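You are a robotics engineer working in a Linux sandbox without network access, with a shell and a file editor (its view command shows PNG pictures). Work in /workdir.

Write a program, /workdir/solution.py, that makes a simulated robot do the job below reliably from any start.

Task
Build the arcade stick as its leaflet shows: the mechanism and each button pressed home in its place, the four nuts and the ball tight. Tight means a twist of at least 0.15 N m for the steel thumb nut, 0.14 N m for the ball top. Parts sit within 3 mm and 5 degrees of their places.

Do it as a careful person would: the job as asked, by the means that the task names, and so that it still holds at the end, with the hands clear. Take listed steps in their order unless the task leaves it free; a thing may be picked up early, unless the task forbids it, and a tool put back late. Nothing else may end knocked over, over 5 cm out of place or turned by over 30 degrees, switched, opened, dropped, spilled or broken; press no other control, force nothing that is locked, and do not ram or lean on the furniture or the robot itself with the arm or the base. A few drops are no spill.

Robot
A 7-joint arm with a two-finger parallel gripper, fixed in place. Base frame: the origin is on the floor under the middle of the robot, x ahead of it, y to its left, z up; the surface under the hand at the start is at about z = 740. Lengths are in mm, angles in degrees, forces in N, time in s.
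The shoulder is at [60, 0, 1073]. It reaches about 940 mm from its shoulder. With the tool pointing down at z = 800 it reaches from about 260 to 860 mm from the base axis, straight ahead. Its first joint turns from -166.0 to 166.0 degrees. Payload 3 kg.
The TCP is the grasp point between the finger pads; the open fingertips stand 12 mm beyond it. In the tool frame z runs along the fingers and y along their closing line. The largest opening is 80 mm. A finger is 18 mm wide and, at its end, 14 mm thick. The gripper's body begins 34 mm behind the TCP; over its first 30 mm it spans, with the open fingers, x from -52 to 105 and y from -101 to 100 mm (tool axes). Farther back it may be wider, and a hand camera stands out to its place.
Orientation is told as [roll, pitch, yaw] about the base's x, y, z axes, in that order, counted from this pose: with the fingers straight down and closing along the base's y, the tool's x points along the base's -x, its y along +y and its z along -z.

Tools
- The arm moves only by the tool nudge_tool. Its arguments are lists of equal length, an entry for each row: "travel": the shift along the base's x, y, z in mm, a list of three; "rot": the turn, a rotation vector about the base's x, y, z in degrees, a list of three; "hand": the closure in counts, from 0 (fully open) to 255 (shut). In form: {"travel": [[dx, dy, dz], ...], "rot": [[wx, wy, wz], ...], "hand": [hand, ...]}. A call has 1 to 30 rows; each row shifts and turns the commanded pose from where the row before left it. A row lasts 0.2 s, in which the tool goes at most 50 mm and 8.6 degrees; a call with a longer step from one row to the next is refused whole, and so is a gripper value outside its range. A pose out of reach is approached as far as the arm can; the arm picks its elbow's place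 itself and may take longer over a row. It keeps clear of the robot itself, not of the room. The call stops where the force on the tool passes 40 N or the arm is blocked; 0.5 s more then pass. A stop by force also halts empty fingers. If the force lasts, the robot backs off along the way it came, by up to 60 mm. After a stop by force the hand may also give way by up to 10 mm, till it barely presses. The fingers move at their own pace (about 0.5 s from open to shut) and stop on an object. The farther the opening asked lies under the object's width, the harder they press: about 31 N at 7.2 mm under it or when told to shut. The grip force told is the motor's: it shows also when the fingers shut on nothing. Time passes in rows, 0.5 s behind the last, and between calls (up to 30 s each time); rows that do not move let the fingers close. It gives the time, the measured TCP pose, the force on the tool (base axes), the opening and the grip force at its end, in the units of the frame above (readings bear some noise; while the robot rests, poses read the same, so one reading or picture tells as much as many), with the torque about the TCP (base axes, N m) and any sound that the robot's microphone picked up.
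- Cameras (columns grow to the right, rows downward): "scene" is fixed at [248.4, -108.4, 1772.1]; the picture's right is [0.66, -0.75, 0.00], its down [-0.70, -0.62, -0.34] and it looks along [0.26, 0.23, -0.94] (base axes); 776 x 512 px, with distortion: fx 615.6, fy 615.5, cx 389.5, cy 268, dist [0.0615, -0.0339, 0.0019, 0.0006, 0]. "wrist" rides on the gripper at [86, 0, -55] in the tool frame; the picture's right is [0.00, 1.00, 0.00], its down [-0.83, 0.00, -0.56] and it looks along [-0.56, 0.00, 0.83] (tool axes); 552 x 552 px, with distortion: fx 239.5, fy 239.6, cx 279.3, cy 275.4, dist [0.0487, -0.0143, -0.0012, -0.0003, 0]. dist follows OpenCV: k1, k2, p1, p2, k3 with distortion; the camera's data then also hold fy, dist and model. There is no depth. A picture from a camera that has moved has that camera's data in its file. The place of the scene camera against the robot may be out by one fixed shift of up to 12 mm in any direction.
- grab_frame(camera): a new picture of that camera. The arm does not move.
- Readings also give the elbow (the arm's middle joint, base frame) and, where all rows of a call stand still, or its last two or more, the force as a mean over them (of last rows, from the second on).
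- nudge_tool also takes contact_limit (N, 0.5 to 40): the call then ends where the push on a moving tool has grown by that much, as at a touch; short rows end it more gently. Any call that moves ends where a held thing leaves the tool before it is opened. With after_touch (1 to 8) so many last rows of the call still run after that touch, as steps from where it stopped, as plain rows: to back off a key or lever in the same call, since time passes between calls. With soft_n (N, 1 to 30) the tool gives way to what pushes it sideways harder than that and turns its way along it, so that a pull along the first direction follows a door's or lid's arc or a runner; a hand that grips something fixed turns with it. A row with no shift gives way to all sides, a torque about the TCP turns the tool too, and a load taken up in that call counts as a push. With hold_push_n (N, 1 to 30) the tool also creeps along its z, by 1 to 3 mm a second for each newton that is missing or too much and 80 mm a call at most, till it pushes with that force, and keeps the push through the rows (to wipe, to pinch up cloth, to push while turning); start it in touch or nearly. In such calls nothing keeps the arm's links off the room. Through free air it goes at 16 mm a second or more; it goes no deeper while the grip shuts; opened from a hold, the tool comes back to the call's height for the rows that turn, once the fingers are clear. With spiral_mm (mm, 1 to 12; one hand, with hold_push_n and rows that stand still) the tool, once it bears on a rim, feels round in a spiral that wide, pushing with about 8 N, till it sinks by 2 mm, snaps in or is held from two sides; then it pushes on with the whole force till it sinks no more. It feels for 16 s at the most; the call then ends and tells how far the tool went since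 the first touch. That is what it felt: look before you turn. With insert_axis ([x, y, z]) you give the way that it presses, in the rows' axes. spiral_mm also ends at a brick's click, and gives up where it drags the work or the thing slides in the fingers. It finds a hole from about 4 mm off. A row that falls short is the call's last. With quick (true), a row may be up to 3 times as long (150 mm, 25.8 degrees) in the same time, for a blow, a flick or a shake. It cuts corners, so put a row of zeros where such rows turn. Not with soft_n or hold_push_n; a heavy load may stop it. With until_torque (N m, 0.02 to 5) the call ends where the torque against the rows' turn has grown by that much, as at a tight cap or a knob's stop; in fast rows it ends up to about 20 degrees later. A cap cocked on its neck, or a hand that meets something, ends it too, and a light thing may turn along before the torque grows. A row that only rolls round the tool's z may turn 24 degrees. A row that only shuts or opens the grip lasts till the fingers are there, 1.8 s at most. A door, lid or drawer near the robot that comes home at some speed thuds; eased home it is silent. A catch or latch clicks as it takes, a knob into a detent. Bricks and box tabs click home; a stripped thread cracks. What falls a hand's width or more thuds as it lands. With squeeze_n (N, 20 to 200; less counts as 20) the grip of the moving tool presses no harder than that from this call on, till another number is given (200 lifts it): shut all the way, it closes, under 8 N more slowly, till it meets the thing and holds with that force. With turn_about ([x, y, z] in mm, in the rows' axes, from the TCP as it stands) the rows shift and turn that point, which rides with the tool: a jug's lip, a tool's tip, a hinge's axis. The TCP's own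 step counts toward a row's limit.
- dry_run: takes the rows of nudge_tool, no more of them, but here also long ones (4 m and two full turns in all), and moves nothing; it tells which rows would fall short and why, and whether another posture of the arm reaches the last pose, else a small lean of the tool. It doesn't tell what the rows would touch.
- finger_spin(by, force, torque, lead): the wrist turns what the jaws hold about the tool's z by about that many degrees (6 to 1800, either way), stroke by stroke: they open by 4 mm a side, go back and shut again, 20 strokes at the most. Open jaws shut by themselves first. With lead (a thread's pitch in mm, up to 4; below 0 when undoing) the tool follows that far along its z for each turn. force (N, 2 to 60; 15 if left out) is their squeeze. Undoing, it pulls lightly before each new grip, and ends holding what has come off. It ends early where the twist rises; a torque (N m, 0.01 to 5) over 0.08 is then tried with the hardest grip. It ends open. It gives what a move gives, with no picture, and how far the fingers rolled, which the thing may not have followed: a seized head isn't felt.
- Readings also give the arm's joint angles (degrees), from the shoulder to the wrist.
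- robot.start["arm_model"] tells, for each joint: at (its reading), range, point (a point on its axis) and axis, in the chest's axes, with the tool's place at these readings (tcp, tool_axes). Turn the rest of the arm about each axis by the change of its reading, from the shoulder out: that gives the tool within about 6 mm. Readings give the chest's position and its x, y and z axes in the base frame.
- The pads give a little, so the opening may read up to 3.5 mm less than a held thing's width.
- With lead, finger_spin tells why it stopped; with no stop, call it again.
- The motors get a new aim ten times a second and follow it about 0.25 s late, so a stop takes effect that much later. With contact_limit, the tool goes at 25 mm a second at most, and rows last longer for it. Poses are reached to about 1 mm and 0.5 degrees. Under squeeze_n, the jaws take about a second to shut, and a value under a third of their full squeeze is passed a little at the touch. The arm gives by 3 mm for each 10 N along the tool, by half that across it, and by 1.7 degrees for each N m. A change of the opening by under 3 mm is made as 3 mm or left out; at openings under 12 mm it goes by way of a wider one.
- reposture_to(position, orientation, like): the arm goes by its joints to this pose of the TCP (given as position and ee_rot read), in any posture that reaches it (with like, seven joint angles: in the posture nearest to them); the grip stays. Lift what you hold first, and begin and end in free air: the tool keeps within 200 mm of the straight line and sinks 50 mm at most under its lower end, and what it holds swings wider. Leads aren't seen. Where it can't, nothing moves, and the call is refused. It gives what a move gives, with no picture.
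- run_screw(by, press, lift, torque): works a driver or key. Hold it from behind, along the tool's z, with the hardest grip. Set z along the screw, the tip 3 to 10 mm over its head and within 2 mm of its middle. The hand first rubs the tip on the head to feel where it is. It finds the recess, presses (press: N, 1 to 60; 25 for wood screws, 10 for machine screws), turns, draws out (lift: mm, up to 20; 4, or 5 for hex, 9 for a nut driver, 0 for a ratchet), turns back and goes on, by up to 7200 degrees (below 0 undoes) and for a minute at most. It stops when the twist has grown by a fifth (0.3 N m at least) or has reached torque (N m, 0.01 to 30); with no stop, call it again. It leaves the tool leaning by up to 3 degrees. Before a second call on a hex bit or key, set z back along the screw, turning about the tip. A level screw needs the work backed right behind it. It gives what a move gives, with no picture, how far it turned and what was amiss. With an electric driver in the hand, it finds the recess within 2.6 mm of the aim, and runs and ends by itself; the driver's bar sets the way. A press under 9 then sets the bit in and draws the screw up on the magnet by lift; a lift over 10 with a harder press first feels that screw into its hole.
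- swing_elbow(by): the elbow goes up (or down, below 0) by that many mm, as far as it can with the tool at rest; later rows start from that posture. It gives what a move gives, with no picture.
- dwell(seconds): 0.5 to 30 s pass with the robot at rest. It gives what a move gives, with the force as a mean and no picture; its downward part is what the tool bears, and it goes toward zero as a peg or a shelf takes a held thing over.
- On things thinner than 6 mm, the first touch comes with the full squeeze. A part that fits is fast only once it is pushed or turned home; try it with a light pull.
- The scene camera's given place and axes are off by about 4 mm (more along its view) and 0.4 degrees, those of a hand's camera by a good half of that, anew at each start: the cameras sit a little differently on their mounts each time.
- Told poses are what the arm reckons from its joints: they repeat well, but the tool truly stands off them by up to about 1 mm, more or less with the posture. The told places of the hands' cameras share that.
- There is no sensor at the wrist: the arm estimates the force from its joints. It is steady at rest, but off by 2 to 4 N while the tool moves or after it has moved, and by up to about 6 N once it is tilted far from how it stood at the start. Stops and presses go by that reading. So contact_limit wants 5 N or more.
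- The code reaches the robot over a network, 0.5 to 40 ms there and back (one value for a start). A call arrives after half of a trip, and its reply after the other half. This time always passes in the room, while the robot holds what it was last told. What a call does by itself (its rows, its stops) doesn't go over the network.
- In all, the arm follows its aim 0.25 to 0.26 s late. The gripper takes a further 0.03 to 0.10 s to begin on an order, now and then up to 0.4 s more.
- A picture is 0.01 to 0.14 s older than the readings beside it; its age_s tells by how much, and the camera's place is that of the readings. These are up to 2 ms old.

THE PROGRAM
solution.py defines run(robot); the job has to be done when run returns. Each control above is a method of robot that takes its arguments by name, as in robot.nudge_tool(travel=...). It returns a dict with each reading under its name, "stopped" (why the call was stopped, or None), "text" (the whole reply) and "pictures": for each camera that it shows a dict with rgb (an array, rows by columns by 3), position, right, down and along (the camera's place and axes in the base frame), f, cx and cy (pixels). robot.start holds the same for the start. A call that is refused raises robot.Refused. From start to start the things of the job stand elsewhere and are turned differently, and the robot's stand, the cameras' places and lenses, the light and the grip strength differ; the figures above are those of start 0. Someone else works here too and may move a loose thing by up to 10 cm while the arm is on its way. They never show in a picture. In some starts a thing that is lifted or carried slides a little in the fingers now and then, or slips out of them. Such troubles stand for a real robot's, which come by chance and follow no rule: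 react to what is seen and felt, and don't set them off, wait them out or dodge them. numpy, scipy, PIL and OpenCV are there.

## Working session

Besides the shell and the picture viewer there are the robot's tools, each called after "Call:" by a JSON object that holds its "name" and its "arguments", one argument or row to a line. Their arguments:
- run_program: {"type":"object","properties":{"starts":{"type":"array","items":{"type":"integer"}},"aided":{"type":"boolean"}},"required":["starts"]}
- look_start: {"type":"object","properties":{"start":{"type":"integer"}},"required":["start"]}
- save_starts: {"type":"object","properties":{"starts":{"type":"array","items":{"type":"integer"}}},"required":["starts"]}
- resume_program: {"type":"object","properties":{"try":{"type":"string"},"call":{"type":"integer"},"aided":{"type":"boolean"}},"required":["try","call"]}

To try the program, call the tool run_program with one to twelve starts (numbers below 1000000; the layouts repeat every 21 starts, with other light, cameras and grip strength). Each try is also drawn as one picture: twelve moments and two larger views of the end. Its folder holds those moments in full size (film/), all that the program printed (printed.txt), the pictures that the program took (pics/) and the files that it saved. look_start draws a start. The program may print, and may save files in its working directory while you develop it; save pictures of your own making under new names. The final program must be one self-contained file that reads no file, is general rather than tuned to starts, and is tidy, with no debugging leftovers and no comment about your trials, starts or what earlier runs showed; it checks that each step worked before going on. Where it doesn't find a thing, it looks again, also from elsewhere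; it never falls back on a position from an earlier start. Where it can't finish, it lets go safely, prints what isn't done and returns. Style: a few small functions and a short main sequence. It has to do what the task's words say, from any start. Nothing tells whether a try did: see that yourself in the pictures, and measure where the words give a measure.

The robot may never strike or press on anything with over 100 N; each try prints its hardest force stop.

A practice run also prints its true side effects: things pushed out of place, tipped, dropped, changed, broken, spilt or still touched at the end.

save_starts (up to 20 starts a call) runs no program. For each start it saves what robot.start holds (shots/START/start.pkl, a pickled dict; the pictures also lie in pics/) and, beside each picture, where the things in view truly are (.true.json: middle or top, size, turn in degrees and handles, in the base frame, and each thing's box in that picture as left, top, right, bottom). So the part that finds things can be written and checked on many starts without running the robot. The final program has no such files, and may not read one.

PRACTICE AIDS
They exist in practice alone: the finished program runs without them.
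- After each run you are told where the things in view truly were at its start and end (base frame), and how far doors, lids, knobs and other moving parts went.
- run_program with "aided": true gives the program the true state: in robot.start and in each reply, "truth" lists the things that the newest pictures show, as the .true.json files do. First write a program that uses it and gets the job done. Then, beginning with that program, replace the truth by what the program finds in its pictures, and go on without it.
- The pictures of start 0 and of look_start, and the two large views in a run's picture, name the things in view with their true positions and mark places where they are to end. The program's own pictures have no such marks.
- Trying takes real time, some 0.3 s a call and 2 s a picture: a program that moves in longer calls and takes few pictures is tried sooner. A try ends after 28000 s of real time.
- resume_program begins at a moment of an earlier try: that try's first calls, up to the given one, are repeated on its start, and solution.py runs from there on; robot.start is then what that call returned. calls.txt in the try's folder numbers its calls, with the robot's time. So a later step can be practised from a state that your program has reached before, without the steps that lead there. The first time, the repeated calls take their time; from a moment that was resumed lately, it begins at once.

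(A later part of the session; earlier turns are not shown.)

```bash
cd /workdir; cat dev/src/80_job.py; cat dev/ballx.py; cat dev/t.py
```

```text
def over_seat(bench, step):
    """Brings the held part over its seat, true to how it sits in the fingers; gives the tool's pose at the seat."""
    held, arm, blocks, options = bench.held, bench.arm, bench.obstacles(), []
    for angle in range(0, 360, 180 if held.part.yaws else 15) if held.part is not PANEL else [0]:
        seat = step.seat @ Place([0, 0, 0], turn(angle * UP))
        pose = arm.unwound(tool_pose(seat @ held.place.inverse()))
        room = min(15, gaps(tool_place(pose).at(HAND), blocks).min())
        if bench.reaches(pose):
            options.append((0.05 * abs(pose[5] - arm.easy_yaw(pose)) + 12 * bench.mishaps_near(pose) - room, seat, pose))
    if not options:
        raise OutOfReach(f"the seat of the {held.part.name} is out of reach")
    _, seat, pose = min(options, key=lambda option: option[0])
    above = raised(pose_for(held, seat, pose), step.lead)
    if held.part is NUT and above[1] > 0 > arm.pose[1]:     # it would fall through the open holes, so it goes round them
        bench.travel(np.r_[above[0], -110, above[2:]])
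    bench.travel(above)
    if has_slid(bench) and held.part.waist:
        raise Failed(f"the {held.part.name} has slid in the fingers")
    pose = pose_for(bench.held, seat, arm.pose)
    arm.settle(raised(pose, step.lead), 0.3)
    return pose


def push(arm, force, **options):
    arm.rows(np.zeros((8, 3)), np.zeros((8, 3)), hold_push_n=force, **options)
    log('   push', arm.pose[:3], arm.reply['contact_force'], extra(arm))


def put_in(bench, step):
    """Lowers the held part into its seat, feeling round for the way in if it lands on something, and lets go."""
    arm, pose = bench.arm, over_seat(bench, step)
    # The ball must be well on its thread, and to back off from there would draw the mechanism out of its clips.
    touch, margin = (30, 1.7) if step.part is BALL else (6, 0)
    for spiral, short in ((2, step.short - margin), (4, step.short), (None, step.short)):
        height = lower(bench, pose, 3.5 - step.short, touch)
        log('   lowered', round(height, 1), arm.pose[:2] - pose[:2], arm.reply['contact_force'], arm.reply['stopped'] is not None)
        if height < short:
            bench.placed = [Thing(step.part, Place(height * UP) @ step.seat)]
            release(bench)
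            return
        if spiral:
            push(arm, 9, spiral_mm=spiral)
    bench.shunned.append(pose)
    raise Failed(f"the {step.part.name} did not go into its seat")


def press_home(bench, step):
    """Presses on the part's top with the shut fingers, till it is heard and felt to be home."""
    arm, home = bench.arm, step.seat.at([0, 0, step.part.height + 12])
    arm.shut()
    yaw = arm.pose[5] if np.linalg.norm((arm.pose[:3] - home)[:2]) < 10 else arm.easy_yaw(home)
    bench.travel(bench.free_above(pose_at(home, yaw), 5))
    arm.clip = None
    arm.shift((home[2] - 3 - arm.pose[2]) * UP, step=2.0, contact_limit=6)
    for force in (22, 30):
        if arm.clip != "snap":
            push(arm, force, soft_n=2)
    height = arm.pose[2] - home[2]
    arm.shift(24 * UP, step=6.0)
    if abs(height) > (2.5 if arm.clip == "snap" else 0.9):
        raise Failed(f"the {step.part.name} did not go home")


def get_round(bench, step, rise):
    """Brings the open fingers round the part at its seat; gives the point at which they hold it once it is home."""
    arm, part = bench.arm, step.part
    point = np.r_[bench.placed[0].place.point[:2], step.seat.at(part.grip)[2]]
    yaw = arm.pose[5] if np.linalg.norm((arm.pose[:3] - point)[:2]) < 10 else arm.easy_yaw(point)
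    poise(bench, pose_at(point + rise * UP, yaw), part.width + part.spare)
    close_in(bench, pose_at(point + rise * UP, yaw))
    return point


def wring(arm, part, point, squeeze, push_down):
    """Turns the part on till the pads slip on it; gives the twist that it bore. A push adds to the pads' hold."""
    middle = arm.easy_yaw(point)
    arm.settle(pose_at(point + push_down / 2 * UP, np.clip(arm.pose[5], middle - 120, middle + 140)))
    if not -5 < arm.shut(squeeze) - part.width < 2:
        raise Failed(f"the {part.name} is not on its thread")
    arm.shift(-push_down * UP, step=2.0)
    arm.rows(np.zeros((24, 3)), [-UP] * 24)
    borne = arm.reply["moment"][2]
    arm.shift(push_down * UP)
    arm.open(part.width + part.spare, squeeze_n=200)
    log('   wring', borne, arm.reply["moment"][2], '=', round(borne - arm.reply["moment"][2], 2), arm.pose[:3])
    return borne - arm.reply["moment"][2]


def screw_tight(bench, step, squeeze=200, push_down=7, strokes=4, twist=0.065):
    """Runs the part down its thread till the twist rises, and then wrings it with all that the grip will carry.
    The readings of the twist are rough, so their mean has to tell that the part holds; more clearly, if no rise was felt."""
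    arm, part, point = bench.arm, step.part, get_round(bench, step, 3)
    for spell in range(6):
        arm.settle(pose_at(point + 3 * UP, arm.pose[5]))
        risen = arm.note(bench.robot.finger_spin(by=1800, force=15, torque=0.15, lead=1.0))["stopped"]
        log('   spin', arm.pose[:3], extra(arm), arm.reply['finger_force'])
        arm.open(part.width + part.spare, squeeze_n=200)
        if (risen or spell) and np.mean([wring(arm, part, point, squeeze, push_down) for _ in range(strokes)]) > twist * (1 if risen else 1.8):
            arm.shift((part.height - part.grip[2] + 22) * UP, step=6.0)
            return
    raise Failed(f"the {part.name} did not get tight")


def unscrew(bench, step):
    """Undoes the part and lifts it off its thread."""
    arm, part, point = bench.arm, step.part, get_round(bench, step, 1)
    for stroke in range(6):
        arm.open(part.width + part.spare)
        arm.move(pose_at(point + (1 + 0.72 * stroke) * UP, arm.easy_yaw(point) - 130))
        arm.shut()
        arm.rows([0.06 * UP] * 12, [22 * UP] * 12)
    bench.held, bench.placed = Thing(part, tool_place(pose_at(part.grip, 0)).inverse()), []
    if not arm.shift(16 * UP, step=2.0, contact_limit=6):
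        bench.placed = [release(bench)]


def fasten_ball(bench, step):
    """Screws the ball tight. If that levers the mechanism out of its clips, the ball has to come off again."""
    if bench.arm.clip != "pop":
        screw_tight(bench, step, squeeze=20, push_down=0, strokes=1, twist=0.19)
    if bench.arm.clip == "pop":
        unscrew(bench, step)
        raise Failed("the mechanism came out of its clips")


# lead: the height over its seat from which a part is lowered; short: how far over it the fingers may let go;
# mark: the shape and place of something on the case, by which to take aim first.
Step = namedtuple("Step", "part seat lead short fasten mark", defaults=[None, None])
MECHANISM_SEAT, PANEL_SEAT = Place([*STICK, FLOOR - 0.8], turn(90 * UP)), Place([0, 0, RIM])
STEPS = [Step(MECHANISM, MECHANISM_SEAT, 24, 3.2, press_home),
         Step(BOARD, Place([48, 0, 24.5]), 20, 2.2),
         Step(PANEL, PANEL_SEAT, 50, 2.2),
         *[Step(NUT, Place([x, y, TOP]), 18, 7.5, screw_tight, (STUD, Place([x, y, TOP]))) for x, y in STUDS],
         *[Step(BUTTONS[colour], Place([x, y, TOP - 25]), 36, 15.5, press_home, None if i % 3 else (ARTWORK, PANEL_SEAT))
           for i, (colour, x, y) in enumerate(BUTTON_HOLES)],
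         Step(SLEEVE, Place([*STICK, 55]), 58, 2.2, None, (ARTWORK, PANEL_SEAT)),
         Step(WASHER, Place([*STICK, TOP]), 46, 7.5),
         Step(BALL, Place([*STICK, 96.5]), 18, 6.5, fasten_ball, (SHAFT, Place([*STICK, TOP + 2])))]


def at_seat(bench, step, skew=0):
    """The part as it shows at its seat, or None."""
    part, seat = step.part, step.seat
    shape = part.shape if PANEL in bench.wanted else part.shape.above(TOP - seat.point[2])
    views = bench.look_round(seat.at(part.middle), 70 + part.radius / 2 + part.height / 2, skew=skew)
    fits = [fit(shape, views, Place(rise * UP) @ seat, (2, 2, 3, 3, 3, 3)) for rise in np.arange(0, step.short + 6, 4)]
    place, match, _ = max(fits, key=lambda result: result[1] - 0.005 * (result[0].point - seat.point)[2])
    log('  at seat', round(match, 2), place.point - seat.point, round(place.tilt, 1), round(wrap(place.yaw - seat.yaw), 1))
    return Thing(part, place) if match > (0.75 if part is NUT else 0.55) else None     # a bare stud is much like a nut


def sits(thing, step, rise=3.0):
    """Whether the thing stands straight in its seat, or no more than so far over it. The case may have crept a little."""
    if thing is None:
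        return False
    offset = thing.place.at(step.part.middle) - step.seat.at(step.part.middle)
    return np.linalg.norm(offset[:2]) < 7 and offset[2] < rise and thing.place.tilt < 5


def note_astray(bench, part, points):
    bench.astray += [(part, np.r_[point[:2], bench.ground(point)[0] + part.middle[2] + 8]) for point in points]


def free_hand(bench):
    """Backs off, and sets down what the hand still holds."""
    arm = bench.arm
    if not still_held(bench):
        if bench.held:
            way = stations(bench.taken_at[:3], arm.pose[:3], 50)
            note_astray(bench, bench.held.part, [(Place(point - arm.pose[:3]) @ tool_place(arm.pose) @ bench.held.place).point
                                                 for point in way[-4:]])
        bench.held = None
        arm.open(arm.width + 6, squeeze_n=200)
    if not arm.shift(25 * UP, step=4.0, contact_limit=15) and bench.held:
        bench.placed = [release(bench)]
    if bench.held:
        set_down(bench)


def recover(bench, step, attempt):
    """After a mishap: frees the hand, and finds out where the part has got to."""
    free_hand(bench)
    if bench.placed:
        thing = at_seat(bench, step, skew=45)
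        bench.placed = [thing] if sits(thing, step, step.short + 3 if step.fasten else 3) else []
        bench.loose += [thing] if thing and not bench.placed else []
        note_astray(bench, step.part, [] if bench.placed else [step.seat.point])
    if not bench.placed and (attempt % 2 == 0 or len(bench.loose) < len(bench.wanted)):
        take_stock(bench)


def build_in(bench, step):
    """Fetches a part, puts it in and fastens it; tries again till it is felt and seen to be home."""
    for attempt in range(7):
        try:
            if attempt:
                recover(bench, step, attempt)
            if not bench.placed:
                if bench.arm.clip == "pop" and MECHANISM not in bench.wanted:
                    press_home(bench, STEPS[0])
                if step.mark:
                    follow_case(bench, *step.mark)
                fetch(bench, step.part)
                put_in(bench, step)
            if step.fasten:
                step.fasten(bench, step)
            if sits(at_seat(bench, step), step):
                bench.built, bench.placed, bench.astray = bench.built + [Thing(step.part, step.seat)], [], []
                return bench.wanted.remove(step.part)
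            log('  NOT HOME')
        except (Failed, bench.robot.Refused) as trouble:
            log('  TROUBLE', trouble, bench.arm.pose, extra(bench.arm), bench.arm.width)
            print(f"Trouble with the {step.part.name}: {trouble}.")
            if isinstance(trouble, Missing):
                break
    raise Failed(f"the {step.part.name} could not be built in")


def run(robot):
    bench = Bench(robot)
    try:
        glimpse_kit(bench)
        measure_kit(bench)
        take_stock(bench)
        for step in STEPS:
            build_in(bench, step)
    except (Failed, robot.Refused) as trouble:
        print(f"Stopped: {trouble}. Not done: {', '.join(part.name for part in bench.wanted)}.")
    else:
        print("The arcade stick is built.")
    with suppress(Failed, robot.Refused):
        free_hand(bench)


import time
class Ear(Recorder):
    sounds = ''
    def __getattr__(self, name):
        call = Recorder.__getattr__(self, name)
        def run(**k):
            r = call(**k); self.sounds += ''.join(w[0].upper() for w in re.findall(r'snap|pop', ''.join(re.findall(r'heard:.*', r.get('text', ''))))); return r
        return run
def upturn(bench):
    thing = next_thing(bench, NUT)
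    for _ in range(3):
        real = examine(bench, thing, 0)
        if not real or real.place.tilt > 150: break
        lie = Thing(NUT, real.place @ Place(11 * UP, turn([180, 0, 0]))); bench.loose = [lie if t is real else t for t in bench.loose]
        grip = choose_grip(bench, lie); log('  lie take', show(lie.place), grip and grip.pose)
        if not grip: break
        take(bench, lie, grip); set_down(bench)
        thing = bench.loose[-1] = Thing(NUT, bench.loose[-1].place @ Place(11 * UP, turn([180, 0, 0])))
    mine = min((t for t in bench.loose if t.part is NUT), key=lambda t: np.linalg.norm(t.place.point - thing.place.point))
    other = Part('thumb nut', 'steel', NUT.shape, NUT.grip, 20)
    bench.loose = [Thing(other, t.place) if t.part is NUT and t is not mine else t for t in bench.loose]
def run(robot):
    import traceback
    robot = Ear(robot); b = robot.bench = Bench(robot); a = b.arm; t0 = time.time()
    seed = int(abs(sum(robot.start['position'])) * 10); rng = np.random.default_rng(seed); step = STEPS[17]
    flip = seed % 2
    def mark(c): robot.sounds += c
    def out(*x): s, robot.sounds = robot.sounds, ''; log('X', *x, '[' + s + ']', a.clip, round(time.time() - t0))
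    def mech():
        b.look(); return [(t['name'][:4], t['centre'][2], t['tilt']) for t in robot.truth if t['name'][:4] in ('joys', 'ball')]
    def still(n=2): a.rows(np.zeros((n, 3)), np.zeros((n, 3)))
    def centre(z, yaw=None): 
        p = pose_at([*b.spot, z], a.pose[5] if yaw is None else yaw); a.move(p); a.settle(p, 0.3)
    def remedies(z):
        log('X  state', mech())
        for name in ['wiggle', 'press', 'presswiggle', 'lift', 'press', 'wiggle'][::1 if rng.random() < 0.6 else -1]:
            centre(z); a.shut(200); mark('g')
            if 'press' in name: a.shift(-8 * UP, step=2.0); mark('d')
            if 'wiggle' in name: a.shift([3, 0, 0], step=1.0); mark('w')
            if 'lift' in name: a.shift(4 * UP, step=1.0); mark('u')
            still(); a.open(47, squeeze_n=200); still(); centre(z)
            out(' remedy', name, mech())
            if a.clip == 'snap': return
    def undo(n, z):
        for stroke in range(n):
            a.open(47); a.move(pose_at([*b.spot, z + 0.72 * stroke], a.easy_yaw(a.pose) - 130)); a.shut(); a.rows([0.06 * UP] * 12, [22 * UP] * 12)
        b.held, b.placed = Thing(BALL, tool_place(pose_at(BALL.grip, 0)).inverse()), []
        ok = a.shift(16 * UP, step=2.0, contact_limit=6); out('undo', ok)
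        if not ok: undo(2, z + 2)
    try:
        glimpse_kit(b); measure_kit(b); take_stock(b); build_in(b, STEPS[0]); out('ready', 'flip', flip)
        t1 = time.time()
        while time.time() - t1 < (660 if flip else 1100):
            try:
                if a.clip == 'pop':
                    if b.held: set_down(b)
                    press_home(b, STEPS[0]); out('pressed')
                if not b.held:
                    follow_case(b, MECHANISM.shape.above(30), MECHANISM_SEAT); fetch(b, BALL)
                pose = over_seat(b, step); L = rng.choice(['cur', 'soft', 'deep', 'short']); robot.sounds = ''
                if L in ('soft', 'short'): a.shut(20)
                h = lower(b, pose, {'cur': -3, 'soft': -3, 'deep': 0.5, 'short': -4.7}[L], 30); F = a.reply['contact_force']; mark('l')
                b.spot = a.pose[:2] if h < 5.2 else pose[:2]
                if h > 5.3:
                    out('lower', L, round(h, 1), F, 'HIGH'); a.shift(12 * UP, step=2.0); out('up')
                    if a.clip != 'pop': set_down(b)
                    continue
                b.held = None; a.open(47, squeeze_n=200); still(); out('lower', L, round(h, 1), F)
                b.spot = np.array(STICK, float)
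                if a.clip == 'pop': remedies(118)
                turns = 1
                if a.clip == 'snap':
                    V = rng.choice(['fs15', 'fs4', 'own120', 'own240', 'hold240', 'own240flat']); turns = 4; centre(118)
                    if V[:2] == 'fs':
                        a.note(robot.finger_spin(by=720, force=int(V[2:]), torque=0.15 if V == 'fs15' else 0.07, lead=1.0)); e = extra(a); mark('f'); a.open(47, squeeze_n=200); still(); out('spin', V, e)
                    else:
                        ang = int(re.findall(r'\d+', V)[0])
                        for k in range(720 // ang):
                            z = 119 - k * ang / 360; centre(z, a.easy_yaw(a.pose) + 120); a.shut(20); mark('g')
                            if V[:3] == 'own' and 'flat' not in V: a.shift(-3 * UP, step=3.0)
                            n = ang // 15
                            a.rows([-ang / 360 / n * UP] * n, [-15 * UP] * n, **(dict(hold_push_n=10, soft_n=2) if V[:4] == 'hold' else {})); mark('r')
                            a.open(47, squeeze_n=200); mark('o')
                            if a.clip == 'pop': break
                        still(); out('spin', V, a.pose, mech())
                    if a.clip == 'pop': remedies(117)
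                for k in range(6):
                    if a.clip == 'pop': break
                    e, d, pre, back = rng.choice([0.8, 1.5, 2.5]), rng.integers(4) * 90, rng.choice([-1.5, 0, 3, 6]), rng.integers(2)
                    centre(117); a.shut(20); mark('g'); a.shift(-pre * UP, step=3.0); mark('d'); F0 = np.array(a.reply['contact_force']); a.shift(e * heading(d), step=1.0); still(); mark('s')
                    F = (np.array(a.reply['contact_force']) - F0) @ a.frame
                    if back: a.shift(-e * heading(d), step=1.0); mark('b')
                    a.open(47, squeeze_n=200); still(); out('nudge', e, d, pre, back, F)
                    if a.clip == 'pop': remedies(117)
                undo(turns + 1, 117)
            except Failed as e:
                log('X TROUBLE', e); free_hand(b); b.placed = []
                if not any(t.part is BALL for t in b.loose): break
        if b.held: set_down(b)
        if flip:
            robot.tag = 'flip'; log('step flip', round(time.time() - t0)); upturn(b); log('upturned', round(time.time() - t0), [(t['centre'], t['tilt']) for t in robot.truth if 'nut' in t['name']])
            fetch(b, NUT); b.look(); log('fetched', round(time.time() - t0), [(t['centre'], t['tilt']) for t in robot.truth if 'nut' in t['name']]); set_down(b)
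    except Exception as e:
        log('FAILED', traceback.format_exc()); print('FAILED', e)
def find(bench, part):
    for doubt in range(2):
        if any(thing.part is part for thing in bench.loose):
            thing = examine(bench, next_thing(bench, part), doubt)
            if thing: return thing
        if not doubt: take_stock(bench, 0)
    raise Missing('no ' + part.name)
def run(robot):
    import time, traceback
    robot = Recorder(robot); bench = robot.bench = Bench(robot); t0 = time.time(); k = -1
    try:
        robot.tag = 'kit'; glimpse_kit(bench); measure_kit(bench)
        log('kit', bench.arm.origin, round(bench.arm.angle, 2), np.round(bench.mount, 2).tolist())
        robot.tag = 'survey'; take_stock(bench)
        for k, step in enumerate(STEPS[:LAST]):
            log('step', k, step.part.name, 'call', robot.n, 't', bench.arm.reply['t'], 'wall', time.strftime('%H:%M:%S'), 'cpu', round(time.process_time())); robot.tag = f'{k}'
            build_in(bench, step)
        log('DONE', robot.n, bench.arm.reply['t'], bench.arm.clip)
    except Exception as e:
        log('FAILED', traceback.format_exc(), bench.arm.pose, extra(bench.arm)); print('FAILED', k, e)
    with suppress(Failed, robot.Refused): free_hand(bench)
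LAST = 18
```

```bash
cd /workdir; cat dev/src/20_room.py dev/src/30_shapes.py dev/src/35_parts.py dev/src/40_sight.py
```

```text
# Heights above the table and places in the kit's frame: origin under the middle of the case,
# x along the case to the right, y towards the leaflet.
MAT, FLOOR, RIM, TOP = 10.7, 19.5, 63.0, 67.0
FRONT, WALL = -230.0, 660.0     # the table's front edge, and the wall at its right end
STUDS = [(116, 71), (-116, 71), (116, -71), (-116, -71)]
STICK = (-70, -4)
BUTTON_HOLES = [("green", 6, -30), ("red", 44, -22), ("yellow", 82, -26), ("red", 6, 10), ("yellow", 44, 18),
                ("blue", 82, 14), ("white", 0, 58), ("white", 38, 58)]


def box_points(low, high, gap=9.0):
    grids = [np.linspace(a, b, max(2, int(np.ceil((b - a) / gap)) + 1)) for a, b in zip(low, high)]
    points = np.stack(np.meshgrid(*grids), -1).reshape(-1, 3)
    return points[((points == low) | (points == high)).any(1)]


HAND = np.vstack([
    box_points((-20, -102, -60), (20, 102, -34), 13), box_points((-22, -102, -100), (22, 102, -70), 22),
    box_points((-52, -46, -90), (-31, 46, -55), 16), box_points((-48, -48, -200), (48, 48, -105), 24),
    box_points((-13, -13, -26), (13, 13, 0), 13) @ turn([0, 34, 0]) + [87, 0, -56]])


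def finger_points(width):
    one = np.vstack([box_points((-9, 0, -8), (9, 14, 12), 7), box_points((-10, 8, -22), (10, 22, -8), 10),
                     box_points((-10, 10, -34), (10, 27, -22), 10)]) + [0, width / 2, 0]
    return np.vstack([one, one * [1, -1, 1]])


def block(x, y, half_x, half_y, top, angle=0.0, radius=0.0, lean=0.0):
    """An obstacle that stands on the table: a rectangle grown by a radius. It may lean towards y, by so much of its height."""
    return np.array([x, y, half_x, half_y, top, angle, radius, lean], float)


def post(x, y, radius, top):
    return block(x, y, 0, 0, top, radius=radius)


GROUND = [block(0, 0, 3000, 3000, 0), block(-2.5, -35, 433, 165, MAT), block(293, 27, 118, 54, 21),
          block(0, 0, 130, 85, FLOOR)]
STRAYS = block(0, 0, 3000, 3000, 55)     # as high as a loose part that someone may have moved anywhere
FIXTURES = [*[block(0, y, 130, 5, RIM) for y in (-80.5, 80.5)], *[block(x, 0, 5, 85, RIM) for x in (-125.5, 125.5)],
            *[block(x, y, 13, 13, RIM) for x, y in STUDS], *[post(x, y, 3, 74) for x, y in STUDS],
            post(-70, -40, 3, 30), post(-70, 32, 3, 30), post(14, 0, 6, 33), post(82, 0, 6, 33),
            post(200, -115, 4, 26), post(270, -115, 9, 23), post(270, -115, 5, 32), post(345, -115, 3, 19),
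            block(-203, 32, 12, 80, 35), block(-393, 32, 12, 80, 35), block(-335, -140, 30, 20, 23)]


def beside(points, blocks):
    """For each block and point: how far the point is outside the block's ground plan."""
    x, y, half_x, half_y, _, angle, radius, lean = np.array(blocks).T[:, :, None]
    dx, dy = points[:, 0] - x, points[:, 1] - y - lean * points[:, 2]
    c, s = np.cos(np.radians(angle)), np.sin(np.radians(angle))
    u, v = np.abs(c * dx + s * dy) - half_x, np.abs(c * dy - s * dx) - half_y
    return np.hypot(np.maximum(u, 0), np.maximum(v, 0)) + np.minimum(np.maximum(u, v), 0) - radius


def gaps(points, blocks):
    """Each point's distance from the nearest obstacle."""
    aside, above = beside(points, blocks), points[:, 2] - np.array(blocks)[:, 4:5]
    return (np.hypot(np.maximum(aside, 0), np.maximum(above, 0)) + np.minimum(np.maximum(aside, above), 0)).min(0)


# Ranges of hue, saturation and brightness, measured against the picture's white.
COLOURS = {
    "red": (-16, 16, 0.62, 2, 0.10, 9), "yellow": (40, 66, 0.58, 2, 0.30, 9), "green": (100, 170, 0.42, 2, 0.10, 9),
    "blue": (215, 250, 0.66, 2, 0.12, 9), "white": (-400, 400, -1, 0.24, 0.55, 9), "black": (-400, 400, -1, 0.52, -1, 0.44),
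    "steel": (-400, 400, -1, 0.30, 0.33, 9), "dark": (-400, 400, -1, 0.40, -1, 0.62), "mat": (188, 216, 0.28, 0.72, 0.25, 9),
    "jet": (-400, 400, -1, 0.60, -1, 0.22), "pink": (-35, 2, 0.22, 0.62, 0.40, 9), "wood": (24, 50, 0.28, 0.85, 0.25, 9)}
SHADES = list(COLOURS)


def unit(vectors):
    return vectors / (np.linalg.norm(vectors, axis=-1, keepdims=True) + 1e-12)


def table(*columns):
    return np.hstack([np.broadcast_to(column, (len(columns[0]), np.shape(column)[-1])) for column in columns])


def stations(start, end, gap):
    count = max(1, int(round(np.linalg.norm(np.subtract(end, start)) / gap)))
    return start + (np.arange(count)[:, None] + 0.5) / count * np.subtract(end, start)


class Shape:
    """A part's looks in its own frame. Rows of faces: point, normal, area, colour. Rows of edges: point,
    direction, the normals on both sides, and 1 where the edge shows even within the outline."""

    def __init__(self, faces=(), edges=(), solids=()):
        self.faces = np.vstack([np.zeros((0, 8)), *faces])
        self.edges = np.vstack([np.zeros((0, 13)), *edges])
        self.solids = list(solids)

    def __add__(self, other):
        return Shape([self.faces, other.faces], [self.edges, other.edges], self.solids + other.solids)

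    def above(self, height):
        return Shape([self.faces[self.faces[:, 2] >= height]], [self.edges[self.edges[:, 2] >= height]], self.solids)

    def in_sight(self, points, eye):
        way = points[:, None] + np.arange(0, 60, 1.9)[:, None] * unit(eye - points)[:, None]
        return ~np.any([solid(way).any(1) for solid in self.solids] + [np.zeros(len(points))], axis=0)

    def faces_from(self, eye, count):
        facing = (unit(eye - self.faces[:, :3]) * self.faces[:, 3:6]).sum(1)
        share = np.cumsum(np.maximum(facing - 0.15, 0) * self.faces[:, 6])
        faces = self.faces[np.searchsorted(share, stations([0], share[-1:], share[-1] / count + 1e-9)[:, 0])]
        return faces[self.in_sight(faces[:, :3] + 0.5 * faces[:, 3:6], eye)]

    def edges_from(self, eye, count):
        sight = eye - self.edges[:, :3]
        one, other = (sight * self.edges[:, 6:9]).sum(1) > 0, (sight * self.edges[:, 9:12]).sum(1) > 0
        edges = self.edges[(one != other) | (one & (self.edges[:, 12] > 0))]
        edges = edges[np.linspace(0, len(edges) - 1, min(count, len(edges))).astype(int)]
        return edges[self.in_sight(edges[:, :3] + 0.7 * unit(edges[:, 6:9] + edges[:, 9:12]), eye)]


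def lathe(*profile, shiny=False):
    """A round solid. The profile runs from the foot outwards and up: (radius, height, colour from there on).
    Where a shiny one has no colour, it mirrors what is round it and shows no outline."""
    corners, faces, edges = np.array([corner[:2] for corner in profile], float), [], []
    steps = unit(np.diff(corners, axis=0))
    normals = steps[:, ::-1] * [1, -1] * [[bool(colour) or not shiny] for _, _, colour in profile[:-1]]

    def swept(pair, count, offset=0.0):
        angles = np.radians((np.arange(count) + offset) * 360 / count)
        return np.c_[pair[0] * np.cos(angles), pair[0] * np.sin(angles), np.full(count, pair[1])]

    for i, (radius, _, colour) in enumerate(profile[:-1]):
        before, count = profile[i - 1][2] if i else None, int(radius * 3) + 12
        if radius and (colour or before):
            edges.append(table(swept(corners[i], count), np.cross(UP, swept((1, 0), count)),
                               swept(normals[i - 1], count), swept(normals[i], count), [colour != before]))
        for spot in stations(corners[i], corners[i + 1], 2.0) if colour else []:
            faces.append(table(swept(spot, 47), swept(normals[i], 47), [spot[0] * 0.27, SHADES.index(colour)]))
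            edges.append(table(swept(spot, 47), swept(steps[i], 47), swept(normals[i], 47, -0.5),
                               swept(normals[i], 47, 0.5), [0]))
    section = cv2.fillPoly(np.zeros((512, 128), np.uint8), [np.int32(corners * 4 + [0, 4])], 1)
    return Shape(faces, edges, [lambda p: section[np.clip(p[..., 2] * 4 + 4, 0, 511).astype(int),
                                                  np.minimum(np.hypot(p[..., 0], p[..., 1]) * 4, 127).astype(int)]])


def slab(half_x, half_y, bottom, top, colour=None, x=0.0, y=0.0, gap=2.5):
    """A box whose outline shows, and its faces where they have a colour."""
    middle, half = np.array([x, y, (top + bottom) / 2]), np.array([half_x, half_y, (top - bottom) / 2])
    faces, edges = [], []
    for a, b, c in (np.roll(np.eye(3), i, 0) for i in range(3)):
        for u, v in ((b, c), (-b, c), (b, -c), (-b, -c)):
            corner = middle + half * (u + v)
            edges.append(table(stations(corner - 0.92 * half * a, corner + 0.92 * half * a, gap), a, u, v, [0]))
        grid = (stations(-half * b, half * b, gap)[:, None] + stations(-half * c, half * c, gap)).reshape(-1, 3)
        for side in (a, -a) if colour else ():
            faces.append(table(middle + grid + half * side, side, [gap ** 2, SHADES.index(colour)]))
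    return Shape(faces, edges, [lambda p: (np.abs(p - middle) < half).all(-1)])


def drawn(corners, height, colour=None, gap=2.5, closed=True):
    """A line that shows on a level face, with the colour that it encloses."""
    corners = np.c_[corners, np.full(len(corners), height)]
    sides = list(zip(corners, np.roll(corners, -1, 0)))[:None if closed else -1]
    middle = corners.mean(0)
    faces = [table(middle + 0.5 * (corners - middle), UP, [30.0, SHADES.index(colour)])] if colour else []
    return Shape(faces, [table(stations(a, b, gap), unit(b - a), UP, UP, [1]) for a, b in sides])


def ring(x, y, radius, height):
    corners = [heading(angle)[:2] for angle in np.linspace(0, 360, int(radius * 2) + 10, endpoint=False)]
    return drawn([x, y] + 1.01 * radius * np.array(corners), height, gap=9.0)


def patch(x, y, half_x, half_y, height, colour, gap):
    """A level face of one colour."""
    grid = stations([-half_x, 0, 0], [half_x, 0, 0], gap)[:, None] + stations([0, -half_y, 0], [0, half_y, 0], gap)
    return Shape([table(grid.reshape(-1, 3) + [x, y, height], UP, [10.0, SHADES.index(colour)])])


def button_shape(colour, body, flange):
    switch = lathe((0, 6, "black"), (3.5, 6, None), (0, 8.5, None)).faces
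    switch[:, 6] *= 8       # it alone tells the underside from the top, so it counts for more than its size
    return Shape([switch]) + lathe(
        (0, 8.5, None), (body - 1.3, 8.5, colour), (body, 10.5, colour), (body, 25.5, colour), (flange, 25.5, colour),
        (flange, 28.9, colour), (flange - 1.1, 30, colour), (body - 2.1, 30, colour), (body - 2.1, 34, colour), (0, 34, None))


def ball_shape():
    arc = [(17.5 * np.sin(a), 15.5 - 17.5 * np.cos(a), "red") for a in np.radians(np.linspace(27.7, 180, 18))]
    return lathe((0, 0, "red"), *arc)


def artwork_shape():
    """The panel's outline and arrows: what still shows of it when it is fitted out."""
    shape = slab(136, 93, 0, 4, "dark", gap=7.0)
    for angle in range(0, 360, 45):
        arrow = np.array([(29.2, -5.4, 0), (41.1, 0, 0), (29.2, 5.4, 0)]) @ turn(angle * UP).T
        shape += drawn(arrow[:, :2] + STICK, 4, "white", gap=4.0)
    return shape


def panel_shape():
    holes = [(*STICK, 11), *[(x, y, 3.75) for x, y in STUDS],
             *[(x, y, 12.3 if colour == "white" else 15.3) for colour, x, y in BUTTON_HOLES]]
    return sum((ring(x, y, radius, 4) for x, y, radius in holes), artwork_shape())


def case_shape():
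    shape = patch(0, 0, 60, 30, FLOOR, "dark", 15)
    for side in (1, -1):
        shape += patch(0, side * 80.5, 125, 1, RIM, "wood", 5) + patch(side * 125.5, 0, 1, 80, RIM, "wood", 5)
        for x, y in ((126, 85.2), (98, 75.7)):
            shape += drawn([(-x, side * y), (x, side * y)], RIM, gap=5.0, closed=False)
        for x, y in ((130.2, 81), (120.7, 53)):
            shape += drawn([(side * x, -y), (side * x, y)], RIM, gap=5.0, closed=False)
    return shape


KIT = (patch(0, -150, 420, 40, MAT, "mat", 25) + patch(290, 105, 130, 20, MAT, "mat", 25)
       + patch(293, 27, 112, 49, 21, "pink", 15) + patch(-298, 32, 125, 85, 39, "dark", 30)
       + patch(0, -80, 125, 1, RIM, "wood", 12) + patch(0, 80, 125, 1, RIM, "wood", 12))
CASE, ARTWORK = case_shape(), artwork_shape()
LEAFLET = (drawn([(-210, 90), (-210, 0), (210, 0), (210, 90)], 0, gap=8.0, closed=False)
           + drawn([(76, 11), (175, 11), (175, 79), (76, 79)], 0) + patch(125, 20, 42, 5, 0, "dark", 8)
           + patch(100, 68, 16, 5, 0, "dark", 8) + patch(-25, 70, 12, 4, 0, "dark", 8)
           + patch(62, 45, 6, 30, 0, "white", 12) + patch(187, 45, 6, 30, 0, "white", 12))
STUD = lathe((0, 0, None), (3, 0, "steel"), (3, 6.5, "steel"), (0, 6.5, None))
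SHAFT = lathe((0, 0, None), (6.5, 0, "black"), (6.5, 26, "black"), (4.5, 26, None), (4.5, 27, None), (3, 27, "steel"),
              (3, 34, "steel"), (0, 34, None))      # with its sleeve, over the washer


def attitudes(tilt, step, spin=0.0, sweep=360):
    """The axes of a part at this tilt, all the way round."""
    return [turn(angle * UP) @ turn([0, tilt, 0]) @ turn(spin * UP) for angle in range(0, sweep, step)]


@dataclass(eq=False)
class Part:
    name: str
    colour: str
    shape: Shape
    grip: tuple             # where the TCP takes it from above
    width: float            # what the fingers hold there
    lying: float = 90.0     # its tilt when it lies on its side
    waist: float = None     # the height on its axis at which it is taken when it doesn't stand
    leeway: float = 0.0     # the tilt from which it still falls upright
    perch: float = None     # the height of the stand on which it comes
    yaws: tuple = None      # the tool's yaws that suit it, each with the height that it adds; any, for a round part
    rests: list = None      # the attitudes in which it can lie
    reversible: bool = False
    spare: float = 12.0     # how much wider the fingers open
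    squeeze: float = 200.0
    sure: float = 0.66      # the match from which a close look counts as having found it

    def __post_init__(self):
        self.body = np.vstack([self.shape.edges[::len(self.shape.edges) // 150 + 1, :3], [0, 0, 0]])
        self.height, self.radius = self.body[:, 2].max(), np.hypot(*self.body[:, :2].T).max()
        faces = self.shape.faces[self.shape.faces[:, 7] == SHADES.index(self.colour)]
        self.middle = np.average(faces[:, :3], axis=0, weights=faces[:, 6]) * UP
        if self.rests is None:
            self.rests = [np.eye(3)] + (attitudes(90, 15, sweep=180) if self.reversible else
                                        [turn([180, 0, 0])] + attitudes(self.lying, 20))

    def resting(self, axes, point, height):
        foot = point - axes @ self.middle
        return Place([*foot[:2], height - (self.body @ axes[2]).min()], axes)

    def blocks(self, place):
        """The obstacles that it makes, in layers from the top down."""
        points = place.at(self.body)
        top, depth, result = points[:, 2].max(), np.ptp(points[:, 2]), []
        upper = 0.35 if self.yaws and place.tilt > 60 else 0.5
        levels = top - depth * (np.array([0, upper, 1]) if self.waist else np.linspace(0, 1, int(depth / 14) + 3))
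        for height, bottom in zip(levels, levels[1:]):
            layer = points[points[:, 2] > bottom - 0.01]
            (x, y), sides, angle = cv2.minAreaRect(np.float32(layer[:, :2]))
            radius = min(sides) / 2 * (0.1 if self.yaws else max(0.3, abs(place.axes[2, 2])))
            result.append(block(x, y, sides[0] / 2 - radius, sides[1] / 2 - radius, height, angle, radius))
        return result


MECHANISM = Part(
    "joystick mechanism", "black",
    slab(45, 25.7, 0, 2.4) + slab(24.5, 24.3, 2.4, 30, "black") + ring(36, 0, 2.8, 2.4) + ring(-36, 0, 2.8, 2.4)
    + lathe((0, 30, None), (14.5, 30, "steel"), (14.5, 35, "steel"), (4.5, 35, "steel"), (4.5, 77, None),
            (3, 77, "steel"), (3, 84, None), (0, 84, None)),
    (0, 0, 62), 9, lying=95, waist=57, yaws=((0, 0), (90, 0), (180, 0), (270, 0)), spare=20,
    rests=attitudes(0, 10, sweep=180) + attitudes(95, 10, spin=90) + attitudes(116, 15))
BOARD = Part(
    "encoder board", "green",
    slab(42, 23, 0, 1.6, "green") + slab(7.3, 8, 1.6, 13, "steel") + ring(34, 0, 2.6, 1.6) + ring(-34, 0, 2.6, 1.6)
    + slab(31, 2.3, 1.6, 7.5, "steel", y=19) + slab(31, 2.3, 1.6, 7.5, "steel", y=-19),
    (0, 0, 16.5), 16, perch=23, yaws=((90, 0), (270, 0), (0, 4.5), (180, 4.5)), rests=attitudes(0, 6, sweep=180))
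PANEL = Part("control panel", "dark", panel_shape(), (6, -67.7, 6), 50.6, perch=35, yaws=((180, 0), (180, 5.5)), spare=11,
             rests=attitudes(0, 3))
NUT = Part("thumb nut", "steel",
           lathe((3, 0, "steel"), (6, 0, None), (6, 3, "steel"), (10, 3, None), (10, 11, "steel"), (3, 11, None), (3, 0, None),
                 shiny=True),
           (0, 0, 15), 20, waist=3.5, leeway=30, squeeze=20, sure=0.84)
BUTTONS = {colour: Part(colour + " button", colour, button_shape(colour, body, flange), (0, 0, 34), 2 * flange,
                        lying=84, waist=25, perch=13)
           for colours, body, flange in ((("red", "yellow", "green", "blue"), 14.5, 16.4), (["white"], 11.5, 13.8))
           for colour in colours}
SLEEVE = Part("shaft sleeve", "black", lathe((0, 0, "black"), (6.5, 0, "black"), (6.5, 40, "black"), (0, 40, None)),
              (0, 0, 38), 13, waist=30, reversible=True, sure=0.78)
WASHER = Part("dust washer", "white", lathe((7, 0, "white"), (19, 0, None), (19, 2, "white"), (7, 2, None), (7, 0, None)),
              (0, 0, 9), 38, perch=23, rests=[np.eye(3)], reversible=True)
BALL = Part("ball top", "red", ball_shape(), (0, 0, 18.5), 35, waist=15.5, rests=[np.eye(3)])


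class View:
    """A picture with its camera. The mount corrects the told place of the camera, in the camera's own axes."""

    def __init__(self, picture, frame, mount=np.zeros(6), hand=None):
        axes = Rotation.from_matrix(np.array([picture[key] for key in ("right", "down", "along")]).T).as_matrix()
        self.told = frame.inverse() @ Place(picture["position"], axes)
        self.set_mount(mount)
        self.focus, self.middle = np.array([picture["f"], picture["fy"]]), np.array([picture["cx"], picture["cy"]])
        self.distortion, self.size = picture["dist"], np.array(picture["rgb"].shape[1::-1])
        self.image = cv2.GaussianBlur(picture["rgb"].astype(np.float32), (0, 0), 0.6)
        self.free = np.pad(np.ones(self.size[::-1] - 8, np.uint8), 4)
        white = self.image[self.image.sum(2) >= np.median(self.image.sum(2))]
        if hand:
            white = self.cover(*hand)
        self.image *= 200 / np.median(white, axis=0)
        self.shades = self.classify()

    def set_mount(self, mount):
        self.camera = self.told @ Place(mount[:3], turn(mount[3:]))

    def cover(self, tool, width):
        """Rules out what the gripper hides; gives the pixels of its white body."""
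        body = self.project(tool.at([13, 0, -35]))[1].astype(int)
        self.free[body - 5:] = 0
        for side in (1, -1):
            for low, high in (((-10, -1, -9), (10, 16, 13)), ((-11, 6, -22), (11, 25, -6)), ((-11, 8, -35), (11, 33, -20))):
                corners = (box_points(low, high, 99) + [0, width / 2, 0]) * [1, side, 1]
                cv2.fillConvexPoly(self.free, cv2.convexHull(np.int32(self.project(tool.at(corners)))), 0)
        return self.image[body + 15:].reshape(-1, 3)

    def classify(self):
        hue, saturation, brightness = cv2.split(cv2.cvtColor(self.image / 200, cv2.COLOR_RGB2HSV))
        measures = ((hue + 60) % 360 - 60, 8.0), (saturation * np.minimum(1, brightness / 0.2), 0.14), (brightness, 0.14)
        return np.stack([np.prod([np.clip(np.minimum(value - low, high - value) / soft + 0.5, 0, 1)
                                  for (value, soft), low, high in zip(measures, limits[::2], limits[1::2])], axis=0)
                         for limits in COLOURS.values()], axis=-1)

    def project(self, points, mount=None):
        camera = self.camera if mount is None else self.camera @ Place(mount[:3], turn(mount[3:]))
        local = (points - camera.point) @ camera.axes
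        x, y = np.moveaxis(local[..., :2] / np.maximum(local[..., 2:], 1e-3), -1, 0)
        k1, k2, p1, p2, k3 = self.distortion
        square = np.minimum(x * x + y * y, 3)
        gain = 1 + square * (k1 + square * (k2 + square * k3)) + 2 * (p1 * y + p2 * x)
        return np.clip(np.stack([x * gain + p2 * square, y * gain + p1 * square], -1) * self.focus + self.middle, -9e3, 9e3)

    def cells(self, pixels):
        return tuple(np.moveaxis(np.clip(pixels + 0.5, 0, self.size - 1).astype(int)[..., ::-1], -1, 0))

    def eye(self, place):
        return place.inverse().at(self.camera.point)

    def across(self, points, directions):
        """Pixels of edge points, the edges' normals in the picture, and pixels per millimetre there."""
        pixels = self.project(points)
        normals = unit(self.project(points + 0.1 * directions) - pixels)[..., ::-1] * [1, -1]
        return pixels, normals, self.focus[0] / np.abs((points - self.camera.point) @ self.camera.axes[:, 2]).clip(20)

    def find_edges(self, points, directions, reach):
        """The edges next to those expected: their pixels, normals and clearness; NaN where none can be seen."""
        pixels, normals, scale = self.across(points, directions)
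        reach = max(2.0, reach * np.median(scale))
        offsets = np.arange(-reach - 1.5, reach + 1.6, 0.25)
        probes = np.float32(pixels[:, None] + offsets[:, None] * normals[:, None])
        profile = cv2.remap(self.image, probes, None, cv2.INTER_LINEAR)
        slope, offsets = np.linalg.norm(profile[:, 4:] - profile[:, :-4], axis=-1), offsets[4:-4]
        left, here, right = slope[:, :-4], slope[:, 2:-2], slope[:, 4:]
        peaks = here * ((here >= slope[:, 1:-3]) & (here >= slope[:, 3:-1]))
        best = np.arange(len(points)), np.argmax(peaks * np.exp(-0.5 * (offsets / reach) ** 2), 1)
        offset = offsets[best[1]] + np.clip((left - right) / (4 * (left + right - 2 * here) - 1e-6), -0.5, 0.5)[best]
        clearness = np.where(self.free[self.cells(pixels)], np.clip((peaks[best] - 3) / 14, 0, 1), np.nan)
        return pixels + offset[:, None] * normals, normals, clearness


def colour_match(shape, view, place, shifts, count=90):
    """For each shift of the place: the summed match of the faces' colours, and the number of them in view."""
    faces = shape.faces_from(view.eye(place), count)
    cells = view.cells(view.project(place.at(faces[:, :3]) + shifts[:, None]))
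    return np.array([(view.shades[(*cells, faces[:, 7].astype(int))] * view.free[cells]).sum(1), view.free[cells].sum(1)])


def edge_match(shape, view, place, shifts, slack, count=90):
    edges = shape.edges_from(view.eye(place), count)
    points = place.at(edges[:, :3])
    _, normals, scale = view.across(points, edges[:, 3:6] @ place.axes.T)
    pixels, aside = view.project(points + shifts[:, None]), normals * np.maximum(1.2, slack * scale)[:, None]
    step = view.image[view.cells(pixels + aside)] - view.image[view.cells(pixels - aside)]
    contrast, free = np.abs(step).sum(-1), view.free[view.cells(pixels)]
    return np.array([(free * contrast / (contrast + 45)).sum(1), free.sum(1)])


def stands_out(shape, views, place):
    """How far the shape's outline parts it from what lies around it, from 0 to 1."""
    total = sum(edge_match(Shape([], [shape.edges * np.r_[np.ones(12), 0]], shape.solids), view, place, np.zeros((1, 3)), 2.5)
                for view in views)[:, 0]
    return 1.3 * total[0] / (total[1] + 5)


def rough_match(shape, views, place, shifts, slack):
    colours = sum(colour_match(shape, view, place, shifts) for view in views)
    edges = sum(edge_match(shape, view, place, shifts, slack) for view in views)
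    return (colours[0] / (colours[1] + 15) + edges[0] / (edges[1] + 15)) / 2


def search(shape, views, places, span, step, keep=1, along=(0, 1)):
    """Slides each of the places over a grid along these axes; gives those that match best, each at its best spot."""
    grid = np.array(list(product(np.arange(-span, span + 0.1, step), repeat=len(along))))
    shifts = grid[np.linalg.norm(grid, axis=1) <= 1.1 * span] @ np.eye(3)[list(along)]
    matches = np.array([rough_match(shape, views, place, shifts, 0.6 * step) for place in places])
    return [Place(places[i].point + shifts[matches[i].argmax()], places[i].axes) for i in np.argsort(-matches.max(1))[:keep]]


def fit(shape, views, place, slack, reaches=(3.0, 2.0, 1.2, 1.0), count=260):
    """Moves a place till the shape's edges lie on those in the pictures. The slack tells how far it is likely to be
    out: shifts, turns, and six more numbers to correct the mount too. Gives place, match (0 to 1) and mount."""
    slack, change = np.r_[slack, np.zeros(12 - len(slack))], np.zeros(12)
    pivot, basis = place.at(shape.edges[:, :3].mean(0)), np.diag(slack)[slack > 0]
    for reach in reaches:
        now, seen = place.moved(change, pivot), []
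        for view in views:
            edges = shape.edges_from(view.eye(now), count)
            if len(edges):
                seen.append((view, edges[:, :3], *view.find_edges(now.at(edges[:, :3]), edges[:, 3:6] @ now.axes.T, reach)))
        clearness = np.concatenate([row[4] for row in seen] + [[]])
        if np.isfinite(clearness).sum() < 12:
            return place, 0.0, change[6:]

        def misfit(trial):
            return np.concatenate([((view.project(place.moved(trial, pivot).at(points), trial[6:]) - found) * normals).sum(1)
                                   for view, points, found, normals, _ in seen])

        start = error = misfit(change)
        slopes = np.array([(misfit(change + 1e-3 * row) - start) * 1e3 for row in basis]).T
        for softness in np.array([2.0, 1.0, 0.6, 0.5, 0.5]) * max(reach, 1.0):
            weights = np.nan_to_num(clearness) / (1 + (error / softness) ** 2) * 100 / np.isfinite(clearness).sum()
            step = -np.linalg.solve(slopes.T * weights @ slopes + np.eye(len(basis)),
                                    slopes.T @ (weights * start) + change[slack > 0] / slack[slack > 0])
            error = start + slopes @ step
        change = change + step @ basis
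    place = place.moved(change, pivot)
    colours = sum(colour_match(shape, view, place, np.zeros((1, 3)), 300) for view in views)[:, 0]
    return place, (colours[0] / (colours[1] + 8) + np.nanmean(clearness / (1 + (error / 1.2) ** 4))) / 2, change[6:]
```

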